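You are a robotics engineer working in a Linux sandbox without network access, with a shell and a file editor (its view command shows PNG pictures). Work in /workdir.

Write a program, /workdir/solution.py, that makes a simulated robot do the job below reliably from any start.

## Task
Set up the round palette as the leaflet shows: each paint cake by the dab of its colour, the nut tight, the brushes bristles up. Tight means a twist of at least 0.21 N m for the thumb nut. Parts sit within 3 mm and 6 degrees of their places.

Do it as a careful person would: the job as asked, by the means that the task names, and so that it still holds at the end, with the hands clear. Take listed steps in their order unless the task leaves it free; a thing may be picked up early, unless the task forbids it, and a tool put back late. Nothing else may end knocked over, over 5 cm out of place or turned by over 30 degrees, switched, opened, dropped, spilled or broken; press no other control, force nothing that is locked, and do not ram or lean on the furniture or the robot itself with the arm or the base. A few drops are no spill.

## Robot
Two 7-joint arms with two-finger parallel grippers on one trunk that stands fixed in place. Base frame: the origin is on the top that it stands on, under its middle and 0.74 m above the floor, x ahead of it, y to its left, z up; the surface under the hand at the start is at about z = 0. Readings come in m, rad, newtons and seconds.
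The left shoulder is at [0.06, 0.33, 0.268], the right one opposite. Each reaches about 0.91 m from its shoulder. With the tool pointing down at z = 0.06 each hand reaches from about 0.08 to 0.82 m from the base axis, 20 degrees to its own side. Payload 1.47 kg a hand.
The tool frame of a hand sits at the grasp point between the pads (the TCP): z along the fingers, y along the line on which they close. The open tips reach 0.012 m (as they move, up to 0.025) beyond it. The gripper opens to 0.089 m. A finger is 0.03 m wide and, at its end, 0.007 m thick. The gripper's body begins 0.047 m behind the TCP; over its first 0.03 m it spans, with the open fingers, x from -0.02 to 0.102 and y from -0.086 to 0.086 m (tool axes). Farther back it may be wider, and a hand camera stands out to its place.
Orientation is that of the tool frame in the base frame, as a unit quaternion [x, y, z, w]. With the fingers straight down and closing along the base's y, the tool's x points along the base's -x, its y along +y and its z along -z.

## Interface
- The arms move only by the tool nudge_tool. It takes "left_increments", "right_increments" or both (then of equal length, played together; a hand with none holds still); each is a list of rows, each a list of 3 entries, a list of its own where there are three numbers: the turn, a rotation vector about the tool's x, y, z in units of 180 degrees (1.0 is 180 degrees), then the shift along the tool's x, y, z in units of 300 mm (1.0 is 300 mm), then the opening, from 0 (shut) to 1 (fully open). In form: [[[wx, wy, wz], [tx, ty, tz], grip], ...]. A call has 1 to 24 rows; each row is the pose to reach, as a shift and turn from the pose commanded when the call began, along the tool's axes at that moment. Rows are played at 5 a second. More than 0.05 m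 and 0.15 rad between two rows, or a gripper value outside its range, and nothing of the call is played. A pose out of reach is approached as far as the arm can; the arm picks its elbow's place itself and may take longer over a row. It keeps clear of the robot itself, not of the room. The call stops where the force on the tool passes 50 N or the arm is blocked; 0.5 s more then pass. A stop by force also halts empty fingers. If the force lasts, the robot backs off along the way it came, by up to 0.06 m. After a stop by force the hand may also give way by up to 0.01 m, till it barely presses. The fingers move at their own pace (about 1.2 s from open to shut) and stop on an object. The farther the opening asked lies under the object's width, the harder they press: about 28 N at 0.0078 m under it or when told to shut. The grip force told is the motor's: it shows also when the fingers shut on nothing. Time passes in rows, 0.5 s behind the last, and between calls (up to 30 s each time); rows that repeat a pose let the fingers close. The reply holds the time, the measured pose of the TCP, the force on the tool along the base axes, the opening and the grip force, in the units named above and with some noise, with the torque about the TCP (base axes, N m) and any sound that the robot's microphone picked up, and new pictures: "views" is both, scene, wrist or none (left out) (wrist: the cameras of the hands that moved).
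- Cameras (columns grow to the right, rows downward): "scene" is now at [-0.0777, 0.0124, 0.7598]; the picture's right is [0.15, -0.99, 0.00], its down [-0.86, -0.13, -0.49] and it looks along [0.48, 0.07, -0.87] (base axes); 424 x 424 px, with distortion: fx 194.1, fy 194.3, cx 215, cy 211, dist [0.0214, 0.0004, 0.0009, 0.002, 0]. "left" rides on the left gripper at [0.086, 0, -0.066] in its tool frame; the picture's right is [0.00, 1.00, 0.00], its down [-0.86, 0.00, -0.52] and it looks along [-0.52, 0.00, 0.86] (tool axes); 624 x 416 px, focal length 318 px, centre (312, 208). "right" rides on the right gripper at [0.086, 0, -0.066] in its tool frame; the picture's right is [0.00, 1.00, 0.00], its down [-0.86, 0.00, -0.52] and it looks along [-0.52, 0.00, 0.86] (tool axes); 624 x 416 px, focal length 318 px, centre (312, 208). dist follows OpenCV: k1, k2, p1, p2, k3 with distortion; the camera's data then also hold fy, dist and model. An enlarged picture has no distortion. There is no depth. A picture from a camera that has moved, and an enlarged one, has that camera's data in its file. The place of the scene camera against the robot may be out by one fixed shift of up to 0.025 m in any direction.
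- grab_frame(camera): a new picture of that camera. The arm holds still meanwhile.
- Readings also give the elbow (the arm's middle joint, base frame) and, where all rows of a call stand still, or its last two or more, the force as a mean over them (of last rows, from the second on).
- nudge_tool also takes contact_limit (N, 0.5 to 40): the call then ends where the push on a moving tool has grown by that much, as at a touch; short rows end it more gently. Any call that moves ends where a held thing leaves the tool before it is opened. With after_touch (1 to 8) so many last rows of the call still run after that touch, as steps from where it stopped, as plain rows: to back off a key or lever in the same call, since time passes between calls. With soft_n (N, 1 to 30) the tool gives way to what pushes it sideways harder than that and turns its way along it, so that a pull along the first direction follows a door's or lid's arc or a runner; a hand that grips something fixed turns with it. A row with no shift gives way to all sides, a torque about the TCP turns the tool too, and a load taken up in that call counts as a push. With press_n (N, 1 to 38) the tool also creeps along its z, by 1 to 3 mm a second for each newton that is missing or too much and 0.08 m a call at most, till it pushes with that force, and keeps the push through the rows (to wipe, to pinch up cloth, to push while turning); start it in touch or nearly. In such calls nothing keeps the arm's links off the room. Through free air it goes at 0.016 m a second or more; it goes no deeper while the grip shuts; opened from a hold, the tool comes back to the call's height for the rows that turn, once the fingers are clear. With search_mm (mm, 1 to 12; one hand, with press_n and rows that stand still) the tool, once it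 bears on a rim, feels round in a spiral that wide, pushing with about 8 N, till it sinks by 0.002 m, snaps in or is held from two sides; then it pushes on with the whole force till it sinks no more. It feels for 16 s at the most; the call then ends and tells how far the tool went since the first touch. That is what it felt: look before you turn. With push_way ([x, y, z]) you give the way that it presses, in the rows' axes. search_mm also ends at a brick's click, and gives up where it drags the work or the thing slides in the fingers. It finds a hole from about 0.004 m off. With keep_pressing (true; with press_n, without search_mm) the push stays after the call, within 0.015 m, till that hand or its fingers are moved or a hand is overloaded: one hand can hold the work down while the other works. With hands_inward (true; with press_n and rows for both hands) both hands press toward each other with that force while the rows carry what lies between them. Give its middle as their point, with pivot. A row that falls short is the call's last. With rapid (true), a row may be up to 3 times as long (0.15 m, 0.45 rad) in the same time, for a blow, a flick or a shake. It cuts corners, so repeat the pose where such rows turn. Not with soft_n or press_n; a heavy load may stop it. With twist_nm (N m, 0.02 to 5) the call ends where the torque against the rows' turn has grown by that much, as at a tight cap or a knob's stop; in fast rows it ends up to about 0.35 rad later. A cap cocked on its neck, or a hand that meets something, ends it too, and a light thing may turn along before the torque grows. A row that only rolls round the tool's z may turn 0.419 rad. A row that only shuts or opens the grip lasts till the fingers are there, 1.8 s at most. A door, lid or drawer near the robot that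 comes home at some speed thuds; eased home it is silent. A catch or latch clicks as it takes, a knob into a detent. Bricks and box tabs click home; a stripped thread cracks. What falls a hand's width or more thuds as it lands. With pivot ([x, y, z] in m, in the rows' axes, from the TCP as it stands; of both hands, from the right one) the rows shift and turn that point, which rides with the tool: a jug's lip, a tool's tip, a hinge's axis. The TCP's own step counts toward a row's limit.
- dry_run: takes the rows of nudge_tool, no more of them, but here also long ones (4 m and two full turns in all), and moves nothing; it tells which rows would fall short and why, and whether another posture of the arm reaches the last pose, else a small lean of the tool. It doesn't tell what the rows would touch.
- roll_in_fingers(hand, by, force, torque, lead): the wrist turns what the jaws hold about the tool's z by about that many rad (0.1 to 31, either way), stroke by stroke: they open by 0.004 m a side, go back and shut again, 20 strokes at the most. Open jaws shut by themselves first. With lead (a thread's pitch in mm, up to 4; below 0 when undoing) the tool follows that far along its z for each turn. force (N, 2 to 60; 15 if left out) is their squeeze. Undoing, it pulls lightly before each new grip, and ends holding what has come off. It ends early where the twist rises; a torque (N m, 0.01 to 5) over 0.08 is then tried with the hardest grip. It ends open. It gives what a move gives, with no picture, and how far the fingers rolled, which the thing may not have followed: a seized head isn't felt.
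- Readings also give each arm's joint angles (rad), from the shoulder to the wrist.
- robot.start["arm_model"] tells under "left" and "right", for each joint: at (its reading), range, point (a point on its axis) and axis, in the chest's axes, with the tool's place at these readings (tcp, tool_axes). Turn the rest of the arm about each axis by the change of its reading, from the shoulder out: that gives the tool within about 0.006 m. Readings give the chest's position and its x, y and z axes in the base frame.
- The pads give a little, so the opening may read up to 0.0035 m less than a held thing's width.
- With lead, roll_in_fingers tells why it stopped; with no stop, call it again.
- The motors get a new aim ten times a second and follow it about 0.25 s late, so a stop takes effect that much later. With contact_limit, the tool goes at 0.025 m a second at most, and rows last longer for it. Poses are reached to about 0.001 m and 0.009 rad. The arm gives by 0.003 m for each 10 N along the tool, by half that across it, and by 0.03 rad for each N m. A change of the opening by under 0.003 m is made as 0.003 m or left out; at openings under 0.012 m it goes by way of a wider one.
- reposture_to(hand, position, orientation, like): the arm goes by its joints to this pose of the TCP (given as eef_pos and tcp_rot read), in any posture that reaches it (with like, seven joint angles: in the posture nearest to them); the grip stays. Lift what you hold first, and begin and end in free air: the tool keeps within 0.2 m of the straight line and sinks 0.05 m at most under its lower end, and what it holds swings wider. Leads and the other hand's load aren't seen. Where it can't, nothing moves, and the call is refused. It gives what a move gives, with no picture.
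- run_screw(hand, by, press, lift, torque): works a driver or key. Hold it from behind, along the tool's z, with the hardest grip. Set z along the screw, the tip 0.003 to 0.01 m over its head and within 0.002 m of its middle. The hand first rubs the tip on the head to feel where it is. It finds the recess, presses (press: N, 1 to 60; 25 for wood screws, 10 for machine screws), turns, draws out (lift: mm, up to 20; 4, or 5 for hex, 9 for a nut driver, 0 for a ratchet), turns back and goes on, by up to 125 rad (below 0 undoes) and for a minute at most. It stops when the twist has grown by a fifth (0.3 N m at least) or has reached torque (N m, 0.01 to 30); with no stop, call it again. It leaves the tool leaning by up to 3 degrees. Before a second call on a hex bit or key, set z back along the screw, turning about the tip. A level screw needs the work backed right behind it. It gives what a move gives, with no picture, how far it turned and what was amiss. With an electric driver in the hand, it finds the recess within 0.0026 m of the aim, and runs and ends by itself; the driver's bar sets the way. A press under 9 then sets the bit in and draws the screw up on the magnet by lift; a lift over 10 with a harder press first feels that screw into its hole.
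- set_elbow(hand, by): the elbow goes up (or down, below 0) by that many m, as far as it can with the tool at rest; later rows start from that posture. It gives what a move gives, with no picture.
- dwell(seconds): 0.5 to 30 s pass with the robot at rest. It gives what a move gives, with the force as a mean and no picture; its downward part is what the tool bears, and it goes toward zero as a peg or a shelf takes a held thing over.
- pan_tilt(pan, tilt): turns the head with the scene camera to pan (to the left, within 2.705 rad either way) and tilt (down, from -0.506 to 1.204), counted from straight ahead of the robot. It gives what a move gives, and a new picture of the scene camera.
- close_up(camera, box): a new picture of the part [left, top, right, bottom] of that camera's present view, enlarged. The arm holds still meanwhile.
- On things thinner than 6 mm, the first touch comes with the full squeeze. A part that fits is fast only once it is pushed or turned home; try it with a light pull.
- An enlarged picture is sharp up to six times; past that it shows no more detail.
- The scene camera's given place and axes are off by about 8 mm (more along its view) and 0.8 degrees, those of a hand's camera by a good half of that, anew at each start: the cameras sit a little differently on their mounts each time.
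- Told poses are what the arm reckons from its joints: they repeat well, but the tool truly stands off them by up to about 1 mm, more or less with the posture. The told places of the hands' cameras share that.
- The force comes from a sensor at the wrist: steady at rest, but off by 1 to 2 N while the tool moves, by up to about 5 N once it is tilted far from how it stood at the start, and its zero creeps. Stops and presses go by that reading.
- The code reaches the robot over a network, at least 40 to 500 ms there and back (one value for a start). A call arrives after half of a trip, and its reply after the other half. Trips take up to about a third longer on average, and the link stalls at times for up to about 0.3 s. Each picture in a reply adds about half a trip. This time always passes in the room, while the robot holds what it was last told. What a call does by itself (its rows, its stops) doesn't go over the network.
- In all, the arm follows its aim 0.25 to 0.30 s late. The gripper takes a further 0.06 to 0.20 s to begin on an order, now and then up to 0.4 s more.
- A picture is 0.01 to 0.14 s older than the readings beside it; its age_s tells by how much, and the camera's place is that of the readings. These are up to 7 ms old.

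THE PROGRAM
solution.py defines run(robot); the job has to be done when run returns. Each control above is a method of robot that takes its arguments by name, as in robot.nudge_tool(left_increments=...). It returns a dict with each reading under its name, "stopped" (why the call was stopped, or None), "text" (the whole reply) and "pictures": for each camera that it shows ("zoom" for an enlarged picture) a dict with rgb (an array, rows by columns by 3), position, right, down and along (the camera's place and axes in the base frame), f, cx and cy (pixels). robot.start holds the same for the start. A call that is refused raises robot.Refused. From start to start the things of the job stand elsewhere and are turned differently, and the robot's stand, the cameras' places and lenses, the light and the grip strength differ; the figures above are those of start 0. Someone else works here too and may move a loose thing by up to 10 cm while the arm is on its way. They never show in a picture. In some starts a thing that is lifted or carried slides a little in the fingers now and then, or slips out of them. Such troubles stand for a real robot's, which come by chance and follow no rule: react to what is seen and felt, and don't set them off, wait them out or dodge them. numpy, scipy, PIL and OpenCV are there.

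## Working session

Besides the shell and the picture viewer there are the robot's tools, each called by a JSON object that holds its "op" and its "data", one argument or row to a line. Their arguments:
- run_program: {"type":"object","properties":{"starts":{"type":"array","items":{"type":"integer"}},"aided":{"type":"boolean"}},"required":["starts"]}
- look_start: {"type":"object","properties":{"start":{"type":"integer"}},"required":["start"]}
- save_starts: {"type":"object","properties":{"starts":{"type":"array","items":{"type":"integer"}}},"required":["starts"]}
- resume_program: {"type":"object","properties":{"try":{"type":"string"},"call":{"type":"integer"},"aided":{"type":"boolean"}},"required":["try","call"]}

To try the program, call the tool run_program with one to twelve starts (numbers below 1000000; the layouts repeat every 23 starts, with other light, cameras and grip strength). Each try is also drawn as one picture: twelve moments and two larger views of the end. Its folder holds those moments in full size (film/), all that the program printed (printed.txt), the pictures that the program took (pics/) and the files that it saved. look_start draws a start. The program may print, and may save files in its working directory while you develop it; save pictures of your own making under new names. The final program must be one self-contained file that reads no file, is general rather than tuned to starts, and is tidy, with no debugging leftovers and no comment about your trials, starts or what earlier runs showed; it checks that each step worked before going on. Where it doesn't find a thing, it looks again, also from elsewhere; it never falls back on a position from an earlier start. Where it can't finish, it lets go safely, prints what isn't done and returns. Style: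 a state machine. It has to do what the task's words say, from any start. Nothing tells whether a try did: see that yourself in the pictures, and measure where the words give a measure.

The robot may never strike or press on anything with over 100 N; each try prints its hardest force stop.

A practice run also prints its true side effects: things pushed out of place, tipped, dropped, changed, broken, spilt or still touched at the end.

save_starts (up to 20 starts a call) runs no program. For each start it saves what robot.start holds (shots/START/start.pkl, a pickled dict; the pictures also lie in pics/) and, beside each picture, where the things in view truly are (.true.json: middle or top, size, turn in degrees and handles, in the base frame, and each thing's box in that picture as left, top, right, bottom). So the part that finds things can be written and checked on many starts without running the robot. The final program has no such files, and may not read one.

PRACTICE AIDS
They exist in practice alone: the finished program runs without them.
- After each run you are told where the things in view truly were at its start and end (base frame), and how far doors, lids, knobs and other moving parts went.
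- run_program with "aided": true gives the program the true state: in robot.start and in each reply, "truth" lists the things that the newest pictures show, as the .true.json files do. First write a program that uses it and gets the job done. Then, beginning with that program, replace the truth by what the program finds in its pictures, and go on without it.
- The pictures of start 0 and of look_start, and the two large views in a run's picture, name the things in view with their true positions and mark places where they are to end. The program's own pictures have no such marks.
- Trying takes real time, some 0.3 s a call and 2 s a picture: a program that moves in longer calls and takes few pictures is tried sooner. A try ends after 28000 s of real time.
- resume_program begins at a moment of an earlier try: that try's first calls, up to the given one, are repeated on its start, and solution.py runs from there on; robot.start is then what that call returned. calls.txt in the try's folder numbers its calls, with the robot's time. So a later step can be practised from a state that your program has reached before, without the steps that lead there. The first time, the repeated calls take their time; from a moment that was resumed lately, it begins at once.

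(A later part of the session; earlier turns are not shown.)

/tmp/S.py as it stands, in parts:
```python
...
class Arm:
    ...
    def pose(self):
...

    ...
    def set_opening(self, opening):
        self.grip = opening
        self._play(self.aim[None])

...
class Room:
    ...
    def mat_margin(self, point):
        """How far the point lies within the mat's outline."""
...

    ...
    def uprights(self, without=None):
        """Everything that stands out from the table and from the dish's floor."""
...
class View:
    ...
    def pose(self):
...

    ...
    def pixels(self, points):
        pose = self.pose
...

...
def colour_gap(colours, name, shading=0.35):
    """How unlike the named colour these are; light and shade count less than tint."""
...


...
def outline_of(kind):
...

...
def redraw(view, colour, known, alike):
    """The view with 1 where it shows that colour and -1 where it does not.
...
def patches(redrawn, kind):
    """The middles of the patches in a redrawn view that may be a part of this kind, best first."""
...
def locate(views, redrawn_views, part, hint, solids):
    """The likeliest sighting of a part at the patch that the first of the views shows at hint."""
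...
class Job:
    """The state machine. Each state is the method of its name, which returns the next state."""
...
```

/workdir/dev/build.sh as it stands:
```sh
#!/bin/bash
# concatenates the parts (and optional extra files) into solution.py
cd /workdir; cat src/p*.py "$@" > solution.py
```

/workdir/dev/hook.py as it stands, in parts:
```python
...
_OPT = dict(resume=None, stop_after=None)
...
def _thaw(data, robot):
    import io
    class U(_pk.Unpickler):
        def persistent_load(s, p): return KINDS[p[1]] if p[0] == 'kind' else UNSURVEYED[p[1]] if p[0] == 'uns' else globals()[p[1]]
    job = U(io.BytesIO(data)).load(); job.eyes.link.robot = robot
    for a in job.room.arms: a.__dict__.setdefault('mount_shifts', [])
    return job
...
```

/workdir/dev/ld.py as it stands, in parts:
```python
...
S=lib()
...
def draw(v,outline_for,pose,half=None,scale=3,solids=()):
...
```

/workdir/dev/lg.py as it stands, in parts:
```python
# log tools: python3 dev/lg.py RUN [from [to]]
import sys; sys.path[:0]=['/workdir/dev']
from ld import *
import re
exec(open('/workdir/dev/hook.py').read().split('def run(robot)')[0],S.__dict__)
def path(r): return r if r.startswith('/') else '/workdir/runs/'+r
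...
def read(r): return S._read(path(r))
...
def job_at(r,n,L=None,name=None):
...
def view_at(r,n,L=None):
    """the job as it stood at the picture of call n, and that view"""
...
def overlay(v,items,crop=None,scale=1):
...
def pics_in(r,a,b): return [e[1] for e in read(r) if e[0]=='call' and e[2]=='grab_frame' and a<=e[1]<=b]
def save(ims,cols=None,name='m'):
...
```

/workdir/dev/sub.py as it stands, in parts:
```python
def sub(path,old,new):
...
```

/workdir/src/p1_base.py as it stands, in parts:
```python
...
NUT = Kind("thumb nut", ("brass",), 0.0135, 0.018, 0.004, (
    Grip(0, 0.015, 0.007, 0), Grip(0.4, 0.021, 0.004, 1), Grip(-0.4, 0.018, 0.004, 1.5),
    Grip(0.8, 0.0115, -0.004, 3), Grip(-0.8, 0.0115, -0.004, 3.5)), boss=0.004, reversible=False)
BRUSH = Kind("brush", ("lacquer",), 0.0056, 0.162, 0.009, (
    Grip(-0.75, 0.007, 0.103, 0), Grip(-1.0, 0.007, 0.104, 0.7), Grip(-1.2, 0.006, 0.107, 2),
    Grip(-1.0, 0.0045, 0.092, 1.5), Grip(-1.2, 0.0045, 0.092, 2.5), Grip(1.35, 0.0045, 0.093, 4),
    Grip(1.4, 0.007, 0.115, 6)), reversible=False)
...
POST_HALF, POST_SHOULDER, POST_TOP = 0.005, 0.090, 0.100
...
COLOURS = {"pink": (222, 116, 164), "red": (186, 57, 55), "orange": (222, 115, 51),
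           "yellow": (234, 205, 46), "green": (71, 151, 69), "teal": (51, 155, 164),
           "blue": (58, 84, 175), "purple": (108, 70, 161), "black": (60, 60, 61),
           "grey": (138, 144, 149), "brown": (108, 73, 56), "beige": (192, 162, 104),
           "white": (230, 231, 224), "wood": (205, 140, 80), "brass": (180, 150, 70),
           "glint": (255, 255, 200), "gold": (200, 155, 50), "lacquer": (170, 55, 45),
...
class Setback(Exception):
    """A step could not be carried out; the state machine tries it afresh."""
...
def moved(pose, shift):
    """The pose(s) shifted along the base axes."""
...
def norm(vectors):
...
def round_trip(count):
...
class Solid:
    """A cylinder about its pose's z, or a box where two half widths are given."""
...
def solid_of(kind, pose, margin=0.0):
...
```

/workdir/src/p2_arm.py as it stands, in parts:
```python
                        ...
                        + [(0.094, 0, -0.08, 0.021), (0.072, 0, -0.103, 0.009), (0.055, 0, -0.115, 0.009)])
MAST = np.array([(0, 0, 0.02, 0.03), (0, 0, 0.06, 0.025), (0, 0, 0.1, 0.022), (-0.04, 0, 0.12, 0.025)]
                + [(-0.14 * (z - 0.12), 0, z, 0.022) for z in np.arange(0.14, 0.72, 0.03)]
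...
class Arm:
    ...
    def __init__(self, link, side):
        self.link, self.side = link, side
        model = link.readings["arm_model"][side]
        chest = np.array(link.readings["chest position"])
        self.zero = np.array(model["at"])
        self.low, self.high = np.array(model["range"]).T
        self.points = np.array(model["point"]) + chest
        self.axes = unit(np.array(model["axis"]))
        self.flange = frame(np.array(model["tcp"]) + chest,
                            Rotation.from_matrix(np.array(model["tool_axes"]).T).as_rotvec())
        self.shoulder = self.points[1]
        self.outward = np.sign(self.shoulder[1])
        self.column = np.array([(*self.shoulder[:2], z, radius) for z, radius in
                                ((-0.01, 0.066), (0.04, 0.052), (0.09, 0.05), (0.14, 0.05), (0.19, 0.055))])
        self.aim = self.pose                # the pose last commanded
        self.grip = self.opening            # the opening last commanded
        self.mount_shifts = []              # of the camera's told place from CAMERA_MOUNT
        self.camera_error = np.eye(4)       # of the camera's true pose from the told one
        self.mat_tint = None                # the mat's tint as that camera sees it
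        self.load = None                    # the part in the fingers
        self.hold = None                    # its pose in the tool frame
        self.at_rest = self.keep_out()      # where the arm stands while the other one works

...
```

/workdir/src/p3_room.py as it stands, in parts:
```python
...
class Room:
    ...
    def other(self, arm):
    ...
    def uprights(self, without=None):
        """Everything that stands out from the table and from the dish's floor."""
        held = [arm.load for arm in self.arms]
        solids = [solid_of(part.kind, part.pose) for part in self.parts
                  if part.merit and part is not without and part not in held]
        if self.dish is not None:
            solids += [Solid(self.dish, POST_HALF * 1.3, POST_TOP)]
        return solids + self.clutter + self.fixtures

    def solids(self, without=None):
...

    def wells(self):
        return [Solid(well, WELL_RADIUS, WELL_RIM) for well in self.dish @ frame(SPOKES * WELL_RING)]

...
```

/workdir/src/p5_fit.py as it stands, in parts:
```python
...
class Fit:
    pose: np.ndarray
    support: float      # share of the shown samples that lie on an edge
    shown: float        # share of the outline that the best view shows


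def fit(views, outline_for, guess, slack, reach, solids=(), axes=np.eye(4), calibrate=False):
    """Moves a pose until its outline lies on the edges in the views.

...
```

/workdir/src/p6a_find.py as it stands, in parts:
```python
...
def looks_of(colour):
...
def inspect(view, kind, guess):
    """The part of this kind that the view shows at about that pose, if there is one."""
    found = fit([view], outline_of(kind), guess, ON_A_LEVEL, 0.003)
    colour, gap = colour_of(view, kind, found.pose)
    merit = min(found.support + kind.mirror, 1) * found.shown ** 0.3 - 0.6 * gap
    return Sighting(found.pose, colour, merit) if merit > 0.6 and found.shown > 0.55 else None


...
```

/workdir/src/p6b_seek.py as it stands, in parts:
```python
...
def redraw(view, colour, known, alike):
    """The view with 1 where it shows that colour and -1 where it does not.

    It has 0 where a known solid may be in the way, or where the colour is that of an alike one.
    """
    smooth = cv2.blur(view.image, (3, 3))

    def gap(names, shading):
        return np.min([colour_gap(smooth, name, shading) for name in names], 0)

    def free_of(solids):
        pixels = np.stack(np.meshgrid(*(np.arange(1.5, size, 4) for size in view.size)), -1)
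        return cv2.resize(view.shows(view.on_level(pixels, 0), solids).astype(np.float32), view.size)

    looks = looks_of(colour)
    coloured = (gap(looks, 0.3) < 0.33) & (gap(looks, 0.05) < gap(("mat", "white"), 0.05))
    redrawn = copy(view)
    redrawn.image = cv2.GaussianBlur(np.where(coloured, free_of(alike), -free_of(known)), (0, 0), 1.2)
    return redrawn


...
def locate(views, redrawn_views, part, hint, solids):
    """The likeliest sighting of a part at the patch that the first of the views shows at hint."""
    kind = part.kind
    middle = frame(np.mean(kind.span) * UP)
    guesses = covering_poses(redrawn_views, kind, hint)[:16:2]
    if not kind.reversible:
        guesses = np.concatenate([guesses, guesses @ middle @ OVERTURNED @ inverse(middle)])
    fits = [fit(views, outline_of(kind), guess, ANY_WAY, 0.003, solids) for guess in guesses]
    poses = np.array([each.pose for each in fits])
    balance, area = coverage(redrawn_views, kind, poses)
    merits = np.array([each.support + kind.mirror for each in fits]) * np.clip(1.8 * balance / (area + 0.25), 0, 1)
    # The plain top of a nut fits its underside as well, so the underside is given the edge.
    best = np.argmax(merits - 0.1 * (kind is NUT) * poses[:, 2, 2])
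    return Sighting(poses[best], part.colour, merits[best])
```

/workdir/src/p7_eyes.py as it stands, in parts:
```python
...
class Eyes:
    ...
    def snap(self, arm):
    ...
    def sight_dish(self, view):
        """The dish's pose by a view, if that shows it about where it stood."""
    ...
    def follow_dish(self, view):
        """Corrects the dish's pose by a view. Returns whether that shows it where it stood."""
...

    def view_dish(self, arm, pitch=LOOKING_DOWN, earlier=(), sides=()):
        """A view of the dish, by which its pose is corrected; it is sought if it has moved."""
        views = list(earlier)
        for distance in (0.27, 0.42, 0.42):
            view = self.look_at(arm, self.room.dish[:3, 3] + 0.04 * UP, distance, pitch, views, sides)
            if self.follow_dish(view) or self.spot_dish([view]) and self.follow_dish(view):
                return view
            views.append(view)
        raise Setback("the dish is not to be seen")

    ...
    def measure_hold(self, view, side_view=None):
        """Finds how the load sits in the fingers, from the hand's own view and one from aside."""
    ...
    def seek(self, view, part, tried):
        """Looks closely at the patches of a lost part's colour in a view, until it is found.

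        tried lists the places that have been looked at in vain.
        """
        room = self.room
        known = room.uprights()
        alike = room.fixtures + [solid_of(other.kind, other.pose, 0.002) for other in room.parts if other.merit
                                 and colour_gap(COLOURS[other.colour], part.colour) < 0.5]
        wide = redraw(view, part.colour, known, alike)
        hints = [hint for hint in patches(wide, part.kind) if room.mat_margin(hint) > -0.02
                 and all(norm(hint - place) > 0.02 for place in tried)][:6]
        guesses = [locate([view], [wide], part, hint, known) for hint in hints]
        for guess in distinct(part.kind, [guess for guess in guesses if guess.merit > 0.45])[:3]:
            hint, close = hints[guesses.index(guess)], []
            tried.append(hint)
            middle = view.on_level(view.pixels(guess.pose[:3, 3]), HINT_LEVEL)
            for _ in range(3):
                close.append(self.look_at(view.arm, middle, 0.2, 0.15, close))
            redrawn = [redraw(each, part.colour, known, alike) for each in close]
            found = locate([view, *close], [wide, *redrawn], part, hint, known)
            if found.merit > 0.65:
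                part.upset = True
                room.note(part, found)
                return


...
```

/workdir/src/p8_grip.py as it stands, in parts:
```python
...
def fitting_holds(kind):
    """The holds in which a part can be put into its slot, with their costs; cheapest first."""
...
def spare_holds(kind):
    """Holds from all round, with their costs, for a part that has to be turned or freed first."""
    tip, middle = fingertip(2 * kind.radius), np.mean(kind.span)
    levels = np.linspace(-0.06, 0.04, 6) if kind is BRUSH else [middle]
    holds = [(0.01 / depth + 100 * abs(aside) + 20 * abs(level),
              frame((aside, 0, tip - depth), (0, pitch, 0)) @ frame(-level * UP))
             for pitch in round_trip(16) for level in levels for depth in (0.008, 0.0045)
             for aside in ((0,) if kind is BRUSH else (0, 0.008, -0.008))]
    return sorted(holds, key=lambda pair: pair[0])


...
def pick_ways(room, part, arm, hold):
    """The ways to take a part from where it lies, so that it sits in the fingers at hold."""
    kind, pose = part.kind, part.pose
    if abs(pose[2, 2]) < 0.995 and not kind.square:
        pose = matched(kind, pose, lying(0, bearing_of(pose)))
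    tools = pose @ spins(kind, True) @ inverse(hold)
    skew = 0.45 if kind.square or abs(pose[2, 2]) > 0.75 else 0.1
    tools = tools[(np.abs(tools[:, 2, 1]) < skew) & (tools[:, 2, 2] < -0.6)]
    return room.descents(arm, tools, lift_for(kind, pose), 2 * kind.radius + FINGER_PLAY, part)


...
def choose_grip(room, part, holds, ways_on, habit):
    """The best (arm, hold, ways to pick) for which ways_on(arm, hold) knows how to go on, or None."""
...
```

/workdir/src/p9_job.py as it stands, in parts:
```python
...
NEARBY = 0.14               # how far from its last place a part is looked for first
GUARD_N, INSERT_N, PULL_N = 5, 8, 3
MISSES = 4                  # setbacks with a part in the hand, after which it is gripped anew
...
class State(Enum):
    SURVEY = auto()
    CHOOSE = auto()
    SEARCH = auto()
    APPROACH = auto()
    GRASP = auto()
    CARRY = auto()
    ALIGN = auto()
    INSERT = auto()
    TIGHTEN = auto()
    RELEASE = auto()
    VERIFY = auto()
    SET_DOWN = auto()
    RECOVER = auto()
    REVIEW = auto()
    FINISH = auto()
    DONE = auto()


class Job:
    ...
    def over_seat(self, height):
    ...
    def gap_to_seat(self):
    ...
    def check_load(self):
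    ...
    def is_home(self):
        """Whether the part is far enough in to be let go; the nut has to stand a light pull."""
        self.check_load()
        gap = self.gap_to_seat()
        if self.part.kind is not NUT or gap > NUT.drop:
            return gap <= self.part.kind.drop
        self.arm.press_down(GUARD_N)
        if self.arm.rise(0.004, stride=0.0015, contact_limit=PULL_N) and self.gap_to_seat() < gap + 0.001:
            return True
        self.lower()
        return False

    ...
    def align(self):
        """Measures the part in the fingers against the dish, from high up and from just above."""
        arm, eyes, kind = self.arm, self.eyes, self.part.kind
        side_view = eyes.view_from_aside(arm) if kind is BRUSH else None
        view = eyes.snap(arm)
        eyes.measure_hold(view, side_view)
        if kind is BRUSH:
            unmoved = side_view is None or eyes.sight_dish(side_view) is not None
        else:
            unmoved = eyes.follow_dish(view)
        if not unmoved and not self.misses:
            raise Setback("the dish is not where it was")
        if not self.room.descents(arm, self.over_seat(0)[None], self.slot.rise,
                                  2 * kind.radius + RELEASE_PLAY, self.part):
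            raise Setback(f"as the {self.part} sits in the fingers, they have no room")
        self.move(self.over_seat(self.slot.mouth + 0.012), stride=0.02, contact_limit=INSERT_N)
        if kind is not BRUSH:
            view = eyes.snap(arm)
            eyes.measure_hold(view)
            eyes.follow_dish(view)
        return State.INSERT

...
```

```bash
cd /workdir; cat > /tmp/t11.py <<'E'
import sys; sys.path[:0]=['/workdir/dev']
from lg import *
import time
r='024_start2'
for e in read(r):
    if e[0]=='state' and e[1]>351 and e[2] in('APPROACH','RECOVER'):
        j=S._thaw(e[3],None); print(e[1],e[2],j.part.pose[:3,3],j.part.pose[:3,2],round(j.part.merit,2))
job,v=view_at(r,355); room=job.room; part=job.part
known=room.uprights(); alike=room.fixtures+[S.solid_of(o.kind,o.pose,0.002) for o in room.parts if o.merit and S.colour_gap(S.COLOURS[o.colour],part.colour)<0.5]
w=S.redraw(v,part.colour,known,alike); hints=[h for h in S.patches(w,part.kind) if room.mat_margin(h)>-0.02][:6]
im=overlay(v,[]); ims=[im,np.repeat((w.image[...,None]+1)*127,3,-1)]
for h in hints:
    g=S.locate([v],[w],part,h,known); print(h,g.pose[:3,3],g.pose[:3,2],round(g.merit,2)); cv2.circle(im,tuple(v.pixels(h).astype(int)),12,(255,0,0),1)
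save(ims)
E
python3 /tmp/t11.py
```

```text
589 APPROACH [ 0.4697 -0.4907  0.0115] [0.1247 0.9858 0.1122] 0.81
593 RECOVER [ 0.4697 -0.4907  0.0115] [0.1247 0.9858 0.1122] 0.0
687 APPROACH [-0.0059  0.3163  0.0317] [-0.9639  0.0137 -0.2658] 0.68
687 RECOVER [-0.0059  0.3163  0.0317] [-0.9639  0.0137 -0.2658] 0.0
918 RECOVER [-0.0059  0.3163  0.0317] [-0.9639  0.0137 -0.2658] 0.0
972 APPROACH [0.0049 0.3415 0.0434] [0.7998 0.1854 0.5709] 0.69
972 RECOVER [0.0049 0.3415 0.0434] [0.7998 0.1854 0.5709] 0.0
983 APPROACH [-0.0065  0.321   0.0303] [0.8047 0.3064 0.5086] 0.73
983 RECOVER [-0.0065  0.321   0.0303] [0.8047 0.3064 0.5086] 0.0
[0.3051 0.4368 0.015 ] [0.3061 0.4503 0.0136] [-0.0072  0.9974 -0.0718] 0.52
[0.3051 0.4818 0.015 ] [0.3053 0.4086 0.0342] [-0.0078 -0.6167  0.7872] 0.62
[0.3741 0.0258 0.015 ] [0.3821 0.0071 0.0253] [-0.6697  0.7402  0.0594] 0.28
[0.3681 0.1428 0.015 ] [0.387  0.1605 0.0175] [-0.779  -0.5615 -0.2791] 0.31
[0.2091 0.4608 0.015 ] [0.2022 0.4622 0.0182] [ 0.409  -0.8253  0.3894] 0.31
[0.2931 0.5328 0.015 ] [0.2826 0.5529 0.0131] [-0.9887 -0.1464  0.0323] 0.78
```

View /workdir/pics/m.png

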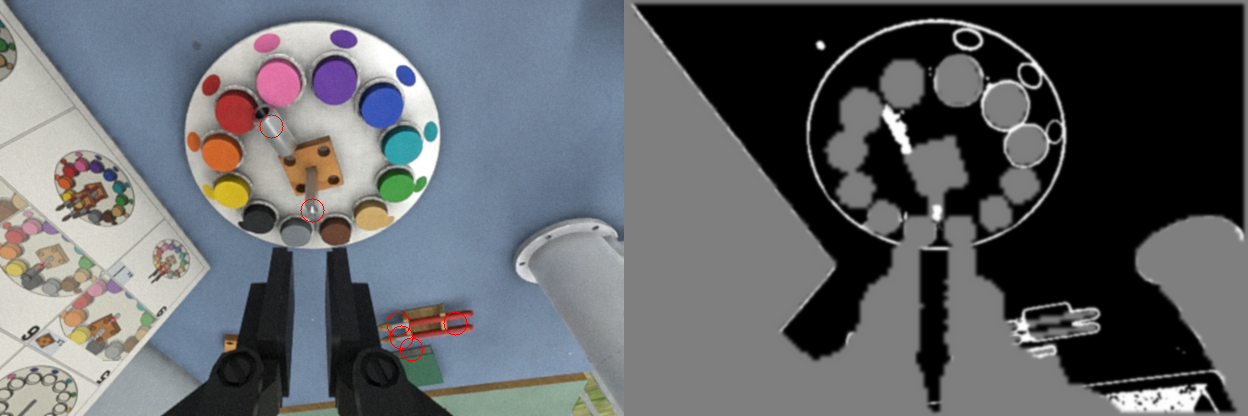

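```bash
cd /workdir; cat > /tmp/t12.py <<'E'
import sys; sys.path[:0]=['/workdir/dev']
from lg import *
r='024_start2'; ims=[]
for e in read(r):
    if e[0]=='state' and e[1] in(589,687) and e[2]=='APPROACH':
        j=S._thaw(e[3],None)
        for n in pics_in(r,e[1]-20,e[1])[-3:]:
            v=view_at(r,n)[1]; ims.append(draw(v,S.outline_of(S.SLEEVE),j.part.pose,100,2))
save(ims,3)
E
python3 /tmp/t12.py
```

```text
(no output)
```

View /workdir/pics/m.png

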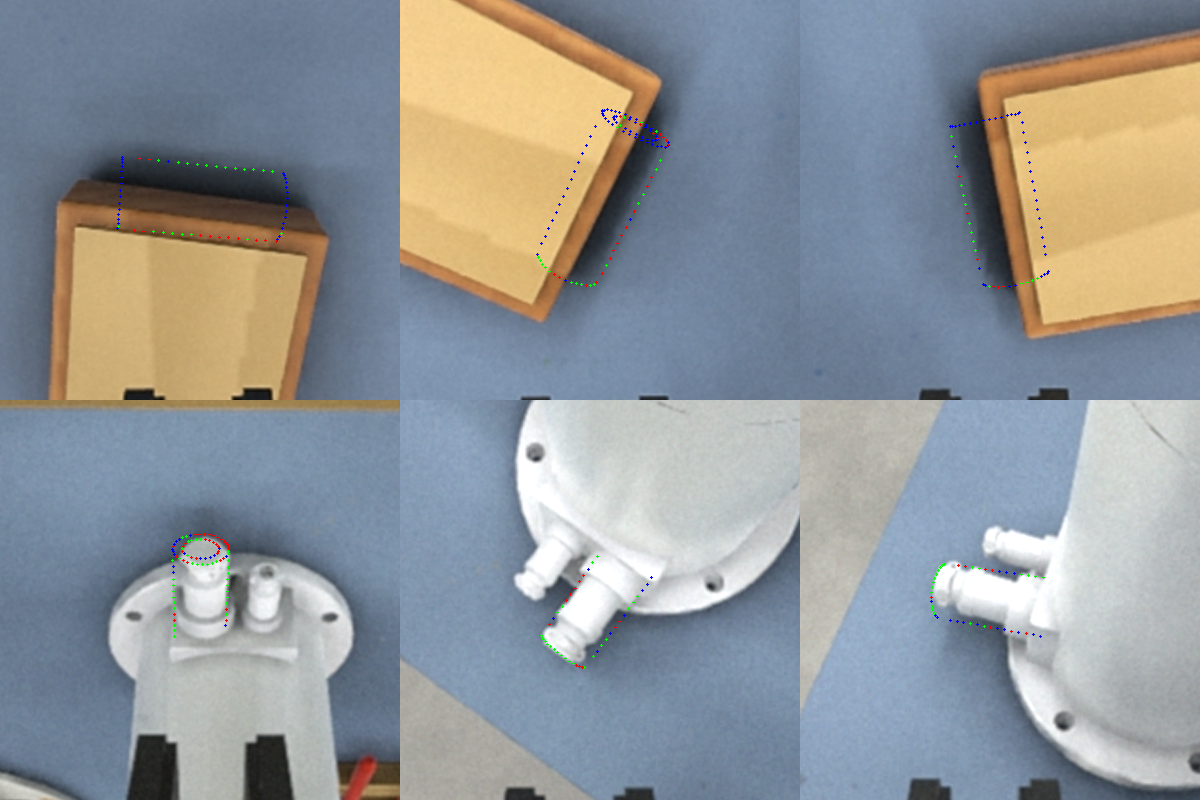

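```bash
cd /workdir; python3 - <<'E'
import sys; sys.path[:0]=['/workdir/dev']
from sub import sub
sub('src/p2_arm.py','''        self.column = np.array([(*self.shoulder[:2], z, radius) for z, radius in
                                ((-0.01, 0.066), (0.04, 0.052), (0.09, 0.05), (0.14, 0.05), (0.19, 0.055))])
''','''        self.column = COLUMN + [*self.shoulder[:2], 0, 0]
''')
sub('src/p2_arm.py','''MAST = np''','''COLUMN = np.array([(0, 0, -0.01, 0.066), (0, 0, 0.04, 0.052), (0, 0, 0.09, 0.05), (0, 0, 0.14, 0.05),
                   (0, 0, 0.19, 0.055), (-0.06, 0, 0.03, 0.033)])
MAST = np''')
sub('src/p7_eyes.py','''    def view_dish(self''','''    def register(self, view):
        """Shifts a view so that it has the dish where the room has. Returns whether it shows it."""
        pose = self.sight_dish(view)
        if pose is not None:
            view.told = moved(view.told, self.room.dish[:3, 3] - pose[:3, 3])
        return pose is not None

    def view_dish(self''')
sub('src/p9_job.py','''        view = eyes.snap(arm)
        eyes.measure_hold(view, side_view)
        if kind is BRUSH:
            unmoved = side_view is None or eyes.sight_dish(side_view) is not None
        else:
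            unmoved = eyes.follow_dish(view)
        if not unmoved and not self.misses:
''','''        view = eyes.snap(arm)
        if kind is BRUSH:
            unmoved = side_view is None or eyes.register(side_view)
        else:
            unmoved = eyes.follow_dish(view)
        eyes.measure_hold(view, side_view)
        if not unmoved and not self.misses:
''')
sub('src/p9_job.py','''        self.check_load()
        gap = self.gap_to_seat()
        if self.part.kind is not NUT''','''        self.check_load()
        gap = self.gap_to_seat()
        if norm(self.arm.pose[:2, 3] - self.over_seat(gap)[:2, 3]) > STRAY:
            raise Setback(f"the {self.part} has slid past its place")
        if self.part.kind is not NUT''')
sub('src/p9_job.py','''GUARD_N, INSERT_N''','''STRAY = 0.008               # how far beside its reckoned place a part may go in
GUARD_N, INSERT_N''')
sub('src/p8_grip.py','''             for pitch in round_trip(16) for level in levels for depth in (0.008, 0.0045)
             for aside in ((0,) if kind is BRUSH else (0, 0.008, -0.008))]''','''             for pitch in round_trip(16 if kind is BRUSH else 32) for level in levels
             for depth in (0.008, 0.004) for aside in ((0,) if kind is BRUSH else (0, 0.009, -0.009))]''')
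sub('src/p8_grip.py','(tools[:, 2, 2] < -0.6)]','(tools[:, 2, 2] < -0.5)]')
sub('src/p6b_seek.py','''    It has 0 where a known solid may be in the way, or where the colour is that of an alike one.
    """''','''    It has 0 where a known solid may be in the way, or where the colour is that of an alike one.
    Steel may mirror the dish, so for steel white counts as 0 too.
    """''')
sub('src/p6b_seek.py','''    looks = looks_of(colour)
    coloured = (gap(looks, 0.3) < 0.33) & (gap(looks, 0.05) < gap(("mat", "white"), 0.05))
    redrawn = copy(view)
    redrawn.image = cv2.GaussianBlur(np.where(coloured, free_of(alike), -free_of(known)), (0, 0), 1.2)
''','''    looks = set(looks_of(colour)) - {"bore"}
    coloured = (gap(looks, 0.3) < 0.33) & (gap(looks, 0.05) < gap(("mat", "white"), 0.05))
    mirrored = (colour == "steel") & (gap(["white"], 0.3) < 0.1)
    redrawn = copy(view)
    redrawn.image = cv2.GaussianBlur(np.where(coloured, free_of(alike), -free_of(known) * ~mirrored), (0, 0), 1.2)
''')
sub('src/p6b_seek.py','''    merits = np.array([each.support + kind.mirror for each in fits]) * np.clip(1.8 * balance / (area + 0.25), 0, 1)
''','''    merits = np.array([each.merit(kind) for each in fits]) * np.clip(1.8 * balance / (area + 0.25), 0, 1)
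''')
sub('src/p5_fit.py','''    shown: float        # share of the outline that the best view shows
''','''    shown: float        # share of the outline that the best view shows

    def merit(self, kind):
        return min(self.support + kind.mirror, 1) * self.shown ** 0.3
''')
sub('src/p6a_find.py','min(found.support + kind.mirror, 1) * found.shown ** 0.3 - 0.6 * gap','found.merit(kind) - 0.6 * gap')
sub('src/p3_room.py','''        if self.dish is not None:
            solids += [Solid(self.dish, POST_HALF * 1.3, POST_TOP)]
        return solids + self.clutter + self.fixtures
''','''        return solids + ([] if self.dish is None else [self.post()]) + self.clutter + self.fixtures

    def look_alikes(self, colour):
        """The known things that may show that colour."""
        parts = [part for part in self.parts if part.merit and
                 (colour_gap(COLOURS[part.colour], colour) < 0.5 or part.kind is BRUSH and colour != "lacquer")]
        return [self.post(), *self.fixtures, *(solid_of(part.kind, part.pose, 0.002) for part in parts)]
''')
sub('src/p3_room.py','''    def wells(self):''','''    def post(self):
        return Solid(self.dish, POST_HALF * 1.4, POST_TOP)

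    def wells(self):''')
sub('src/p7_eyes.py','''        known = room.uprights()
        alike = room.fixtures + [solid_of(other.kind, other.pose, 0.002) for other in room.parts if other.merit
                                 and colour_gap(COLOURS[other.colour], part.colour) < 0.5]
''','''        known, alike = room.uprights(), room.look_alikes(part.colour)
''')
sub('dev/hook.py','''a.__dict__.setdefault('mount_shifts', [])''','''a.__dict__.setdefault('mount_shifts', []); a.column = COLUMN + [*a.shoulder[:2], 0, 0]''')
E
cat > /tmp/t11.py <<'E'
import sys; sys.path[:0]=['/workdir/dev']
from lg import *
import time
r='024_start2'
job,v=view_at(r,355); room=job.room; part=job.part
known=room.uprights(); alike=room.look_alikes(part.colour)
w=S.redraw(v,part.colour,known,alike); hints=[h for h in S.patches(w,part.kind) if room.mat_margin(h)>-0.02][:6]
im=overlay(v,[]); ims=[im,np.repeat((w.image[...,None]+1)*127,3,-1)]
close=[view_at(r,n)[1] for n in (349,351)]; red=[S.redraw(c,part.colour,known,alike) for c in close]
for h in hints:
    g=S.locate([v],[w],part,h,known); print(h,g.pose[:3,3],g.pose[:3,2],round(g.merit,2)); cv2.circle(im,tuple(v.pixels(h).astype(int)),12,(255,0,0),1)
    if S.norm(h[:2]-[.37,.025])<.02:
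        g=S.locate([v,*close],[w,*red],part,h,known); print('  ->',g.pose[:3,3],g.pose[:3,2],round(g.merit,2)); part.pose=g.pose; part.merit=1
        ims+=[draw(c,S.outline_of(S.SLEEVE),g.pose,60,3,known) for c in close]
save(ims,2)
from functools import partial
t=time.time()
c=S.choose_grip(room,part,S.fitting_holds(part.kind),partial(S.place_ways,room,part,job.slot),job.arm); print(c and (c[0].side,c[1],c[2][0].cost),time.time()-t)
c=S.choose_grip(room,part,S.spare_holds(part.kind),partial(S.lay_ways,room,part),job.arm); print(c and (c[0].side,c[1],c[2][0].cost),time.time()-t)
job,_=job_at('024_start4',389,name='APPROACH'); room=job.room; part=job.part
c=S.choose_grip(room,part,S.spare_holds(part.kind),partial(S.lay_ways,room,part),job.arm); print(c and (c[0].side,c[1],c[2][0].cost),time.time()-t)
E
python3 /tmp/t11.py
```

```text
[0.3741 0.0258 0.015 ] [0.3799 0.0102 0.0245] [-0.5923  0.7127  0.3758] 0.24
  -> [0.3631 0.0319 0.0421] [ 0.0365 -0.9171  0.3969] 0.2
[0.2691 0.5328 0.015 ] [0.2803 0.5561 0.0116] [ 0.9594  0.2637 -0.1003] 0.69
[0.2931 0.5358 0.015 ] [0.2818 0.5335 0.0223] [ 0.9626  0.256  -0.0882] 0.59
('left', array([[ 0.6967,  0.    ,  0.7174,  0.0006],
       [-0.    , -1.    ,  0.    ,  0.    ],
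       [ 0.7174, -0.    , -0.6967,  0.0224],
       [ 0.    ,  0.    ,  0.    ,  1.    ]]), np.float64(0.01041934385083368)) 0.29431962966918945
('left', array([[-0.8315,  0.    , -0.5556,  0.    ],
       [ 0.    ,  1.    ,  0.    ,  0.    ],
       [ 0.5556,  0.    , -0.8315,  0.017 ],
       [ 0.    ,  0.    ,  0.    ,  1.    ]]), np.float64(0.035187083406385086)) 4.1012303829193115
('right', array([[ 0.5556,  0.    , -0.8315, -0.0073],
       [ 0.    ,  1.    ,  0.    ,  0.    ],
       [ 0.8315,  0.    ,  0.5556,  0.0197],
       [ 0.    ,  0.    ,  0.    ,  1.    ]]), np.float64(0.2807700645946126)) 7.663660526275635
```

View /workdir/pics/m.png

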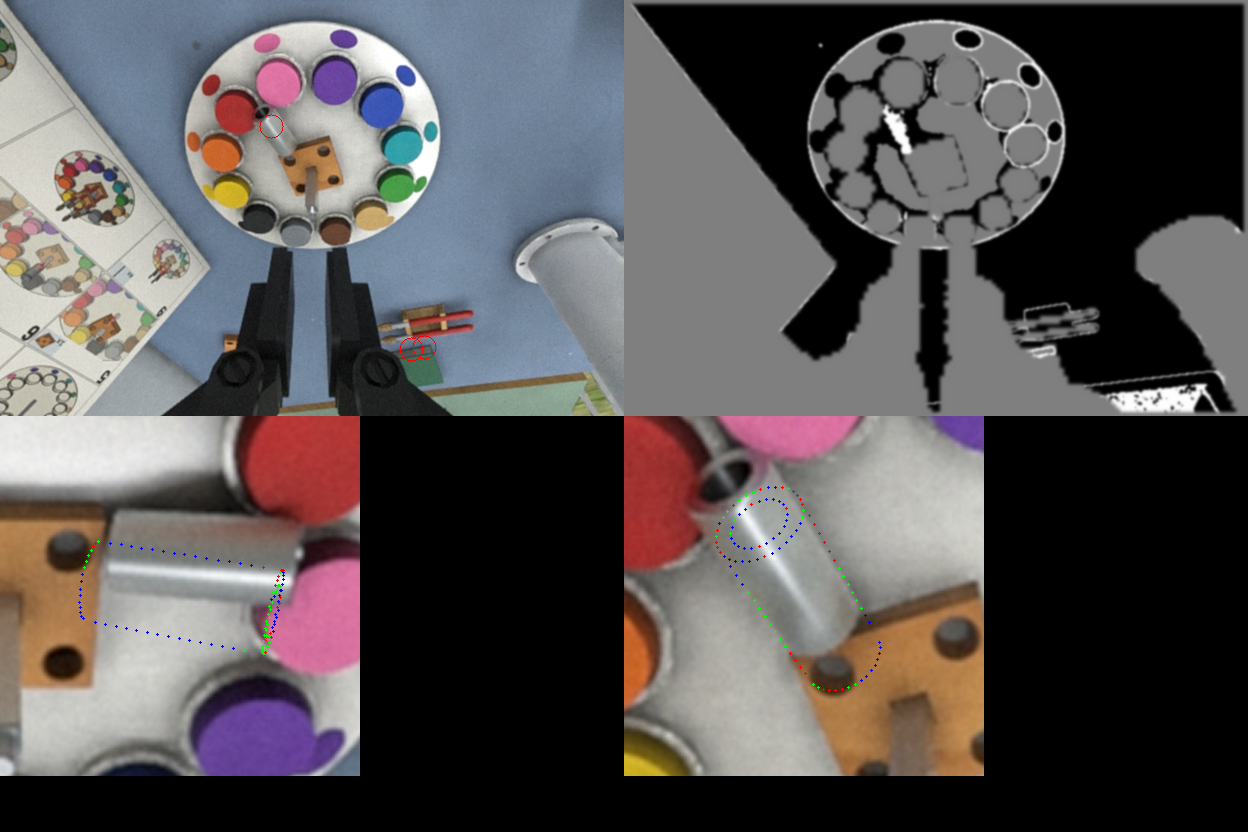

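```bash
cd /workdir; cat >> dev/hook.py <<'E'
if _OPT.get('drops'):
    _grasp = Job.grasp; _seen = []; _plan = []
    def _dropping(self):
        if not _plan:
            g = np.random.default_rng(int(abs(self.room.dish[0, 3]) * 1e7))
            _plan.extend([-1, *g.choice(12, _OPT['drops'][0], replace=False)])
            for n, p in zip((12 + 2 * g.integers(2), 13, 15, 17 + g.integers(4)), _OPT['drops'][1:]):
                if g.random() < p: _plan.append(n)
        out = _grasp(self); n = self.slots.index(self.slot)
        if n in _plan and n not in _seen:
            _seen.append(n); arm = self.arm; g = arm.grip
            arm.set_opening(2 * self.part.kind.radius + 0.006); arm.set_opening(g)
            print('DROP', self.part); self.check_load()
        return out
    Job.grasp = _dropping
E
echo "dict(setbacks=6, drops=(2,0.6,0.6,0.6,1))" > dev/opt.txt; bash dev/build.sh dev/hook.py; python3 -c "import solution"
```

```text
(no output)
```

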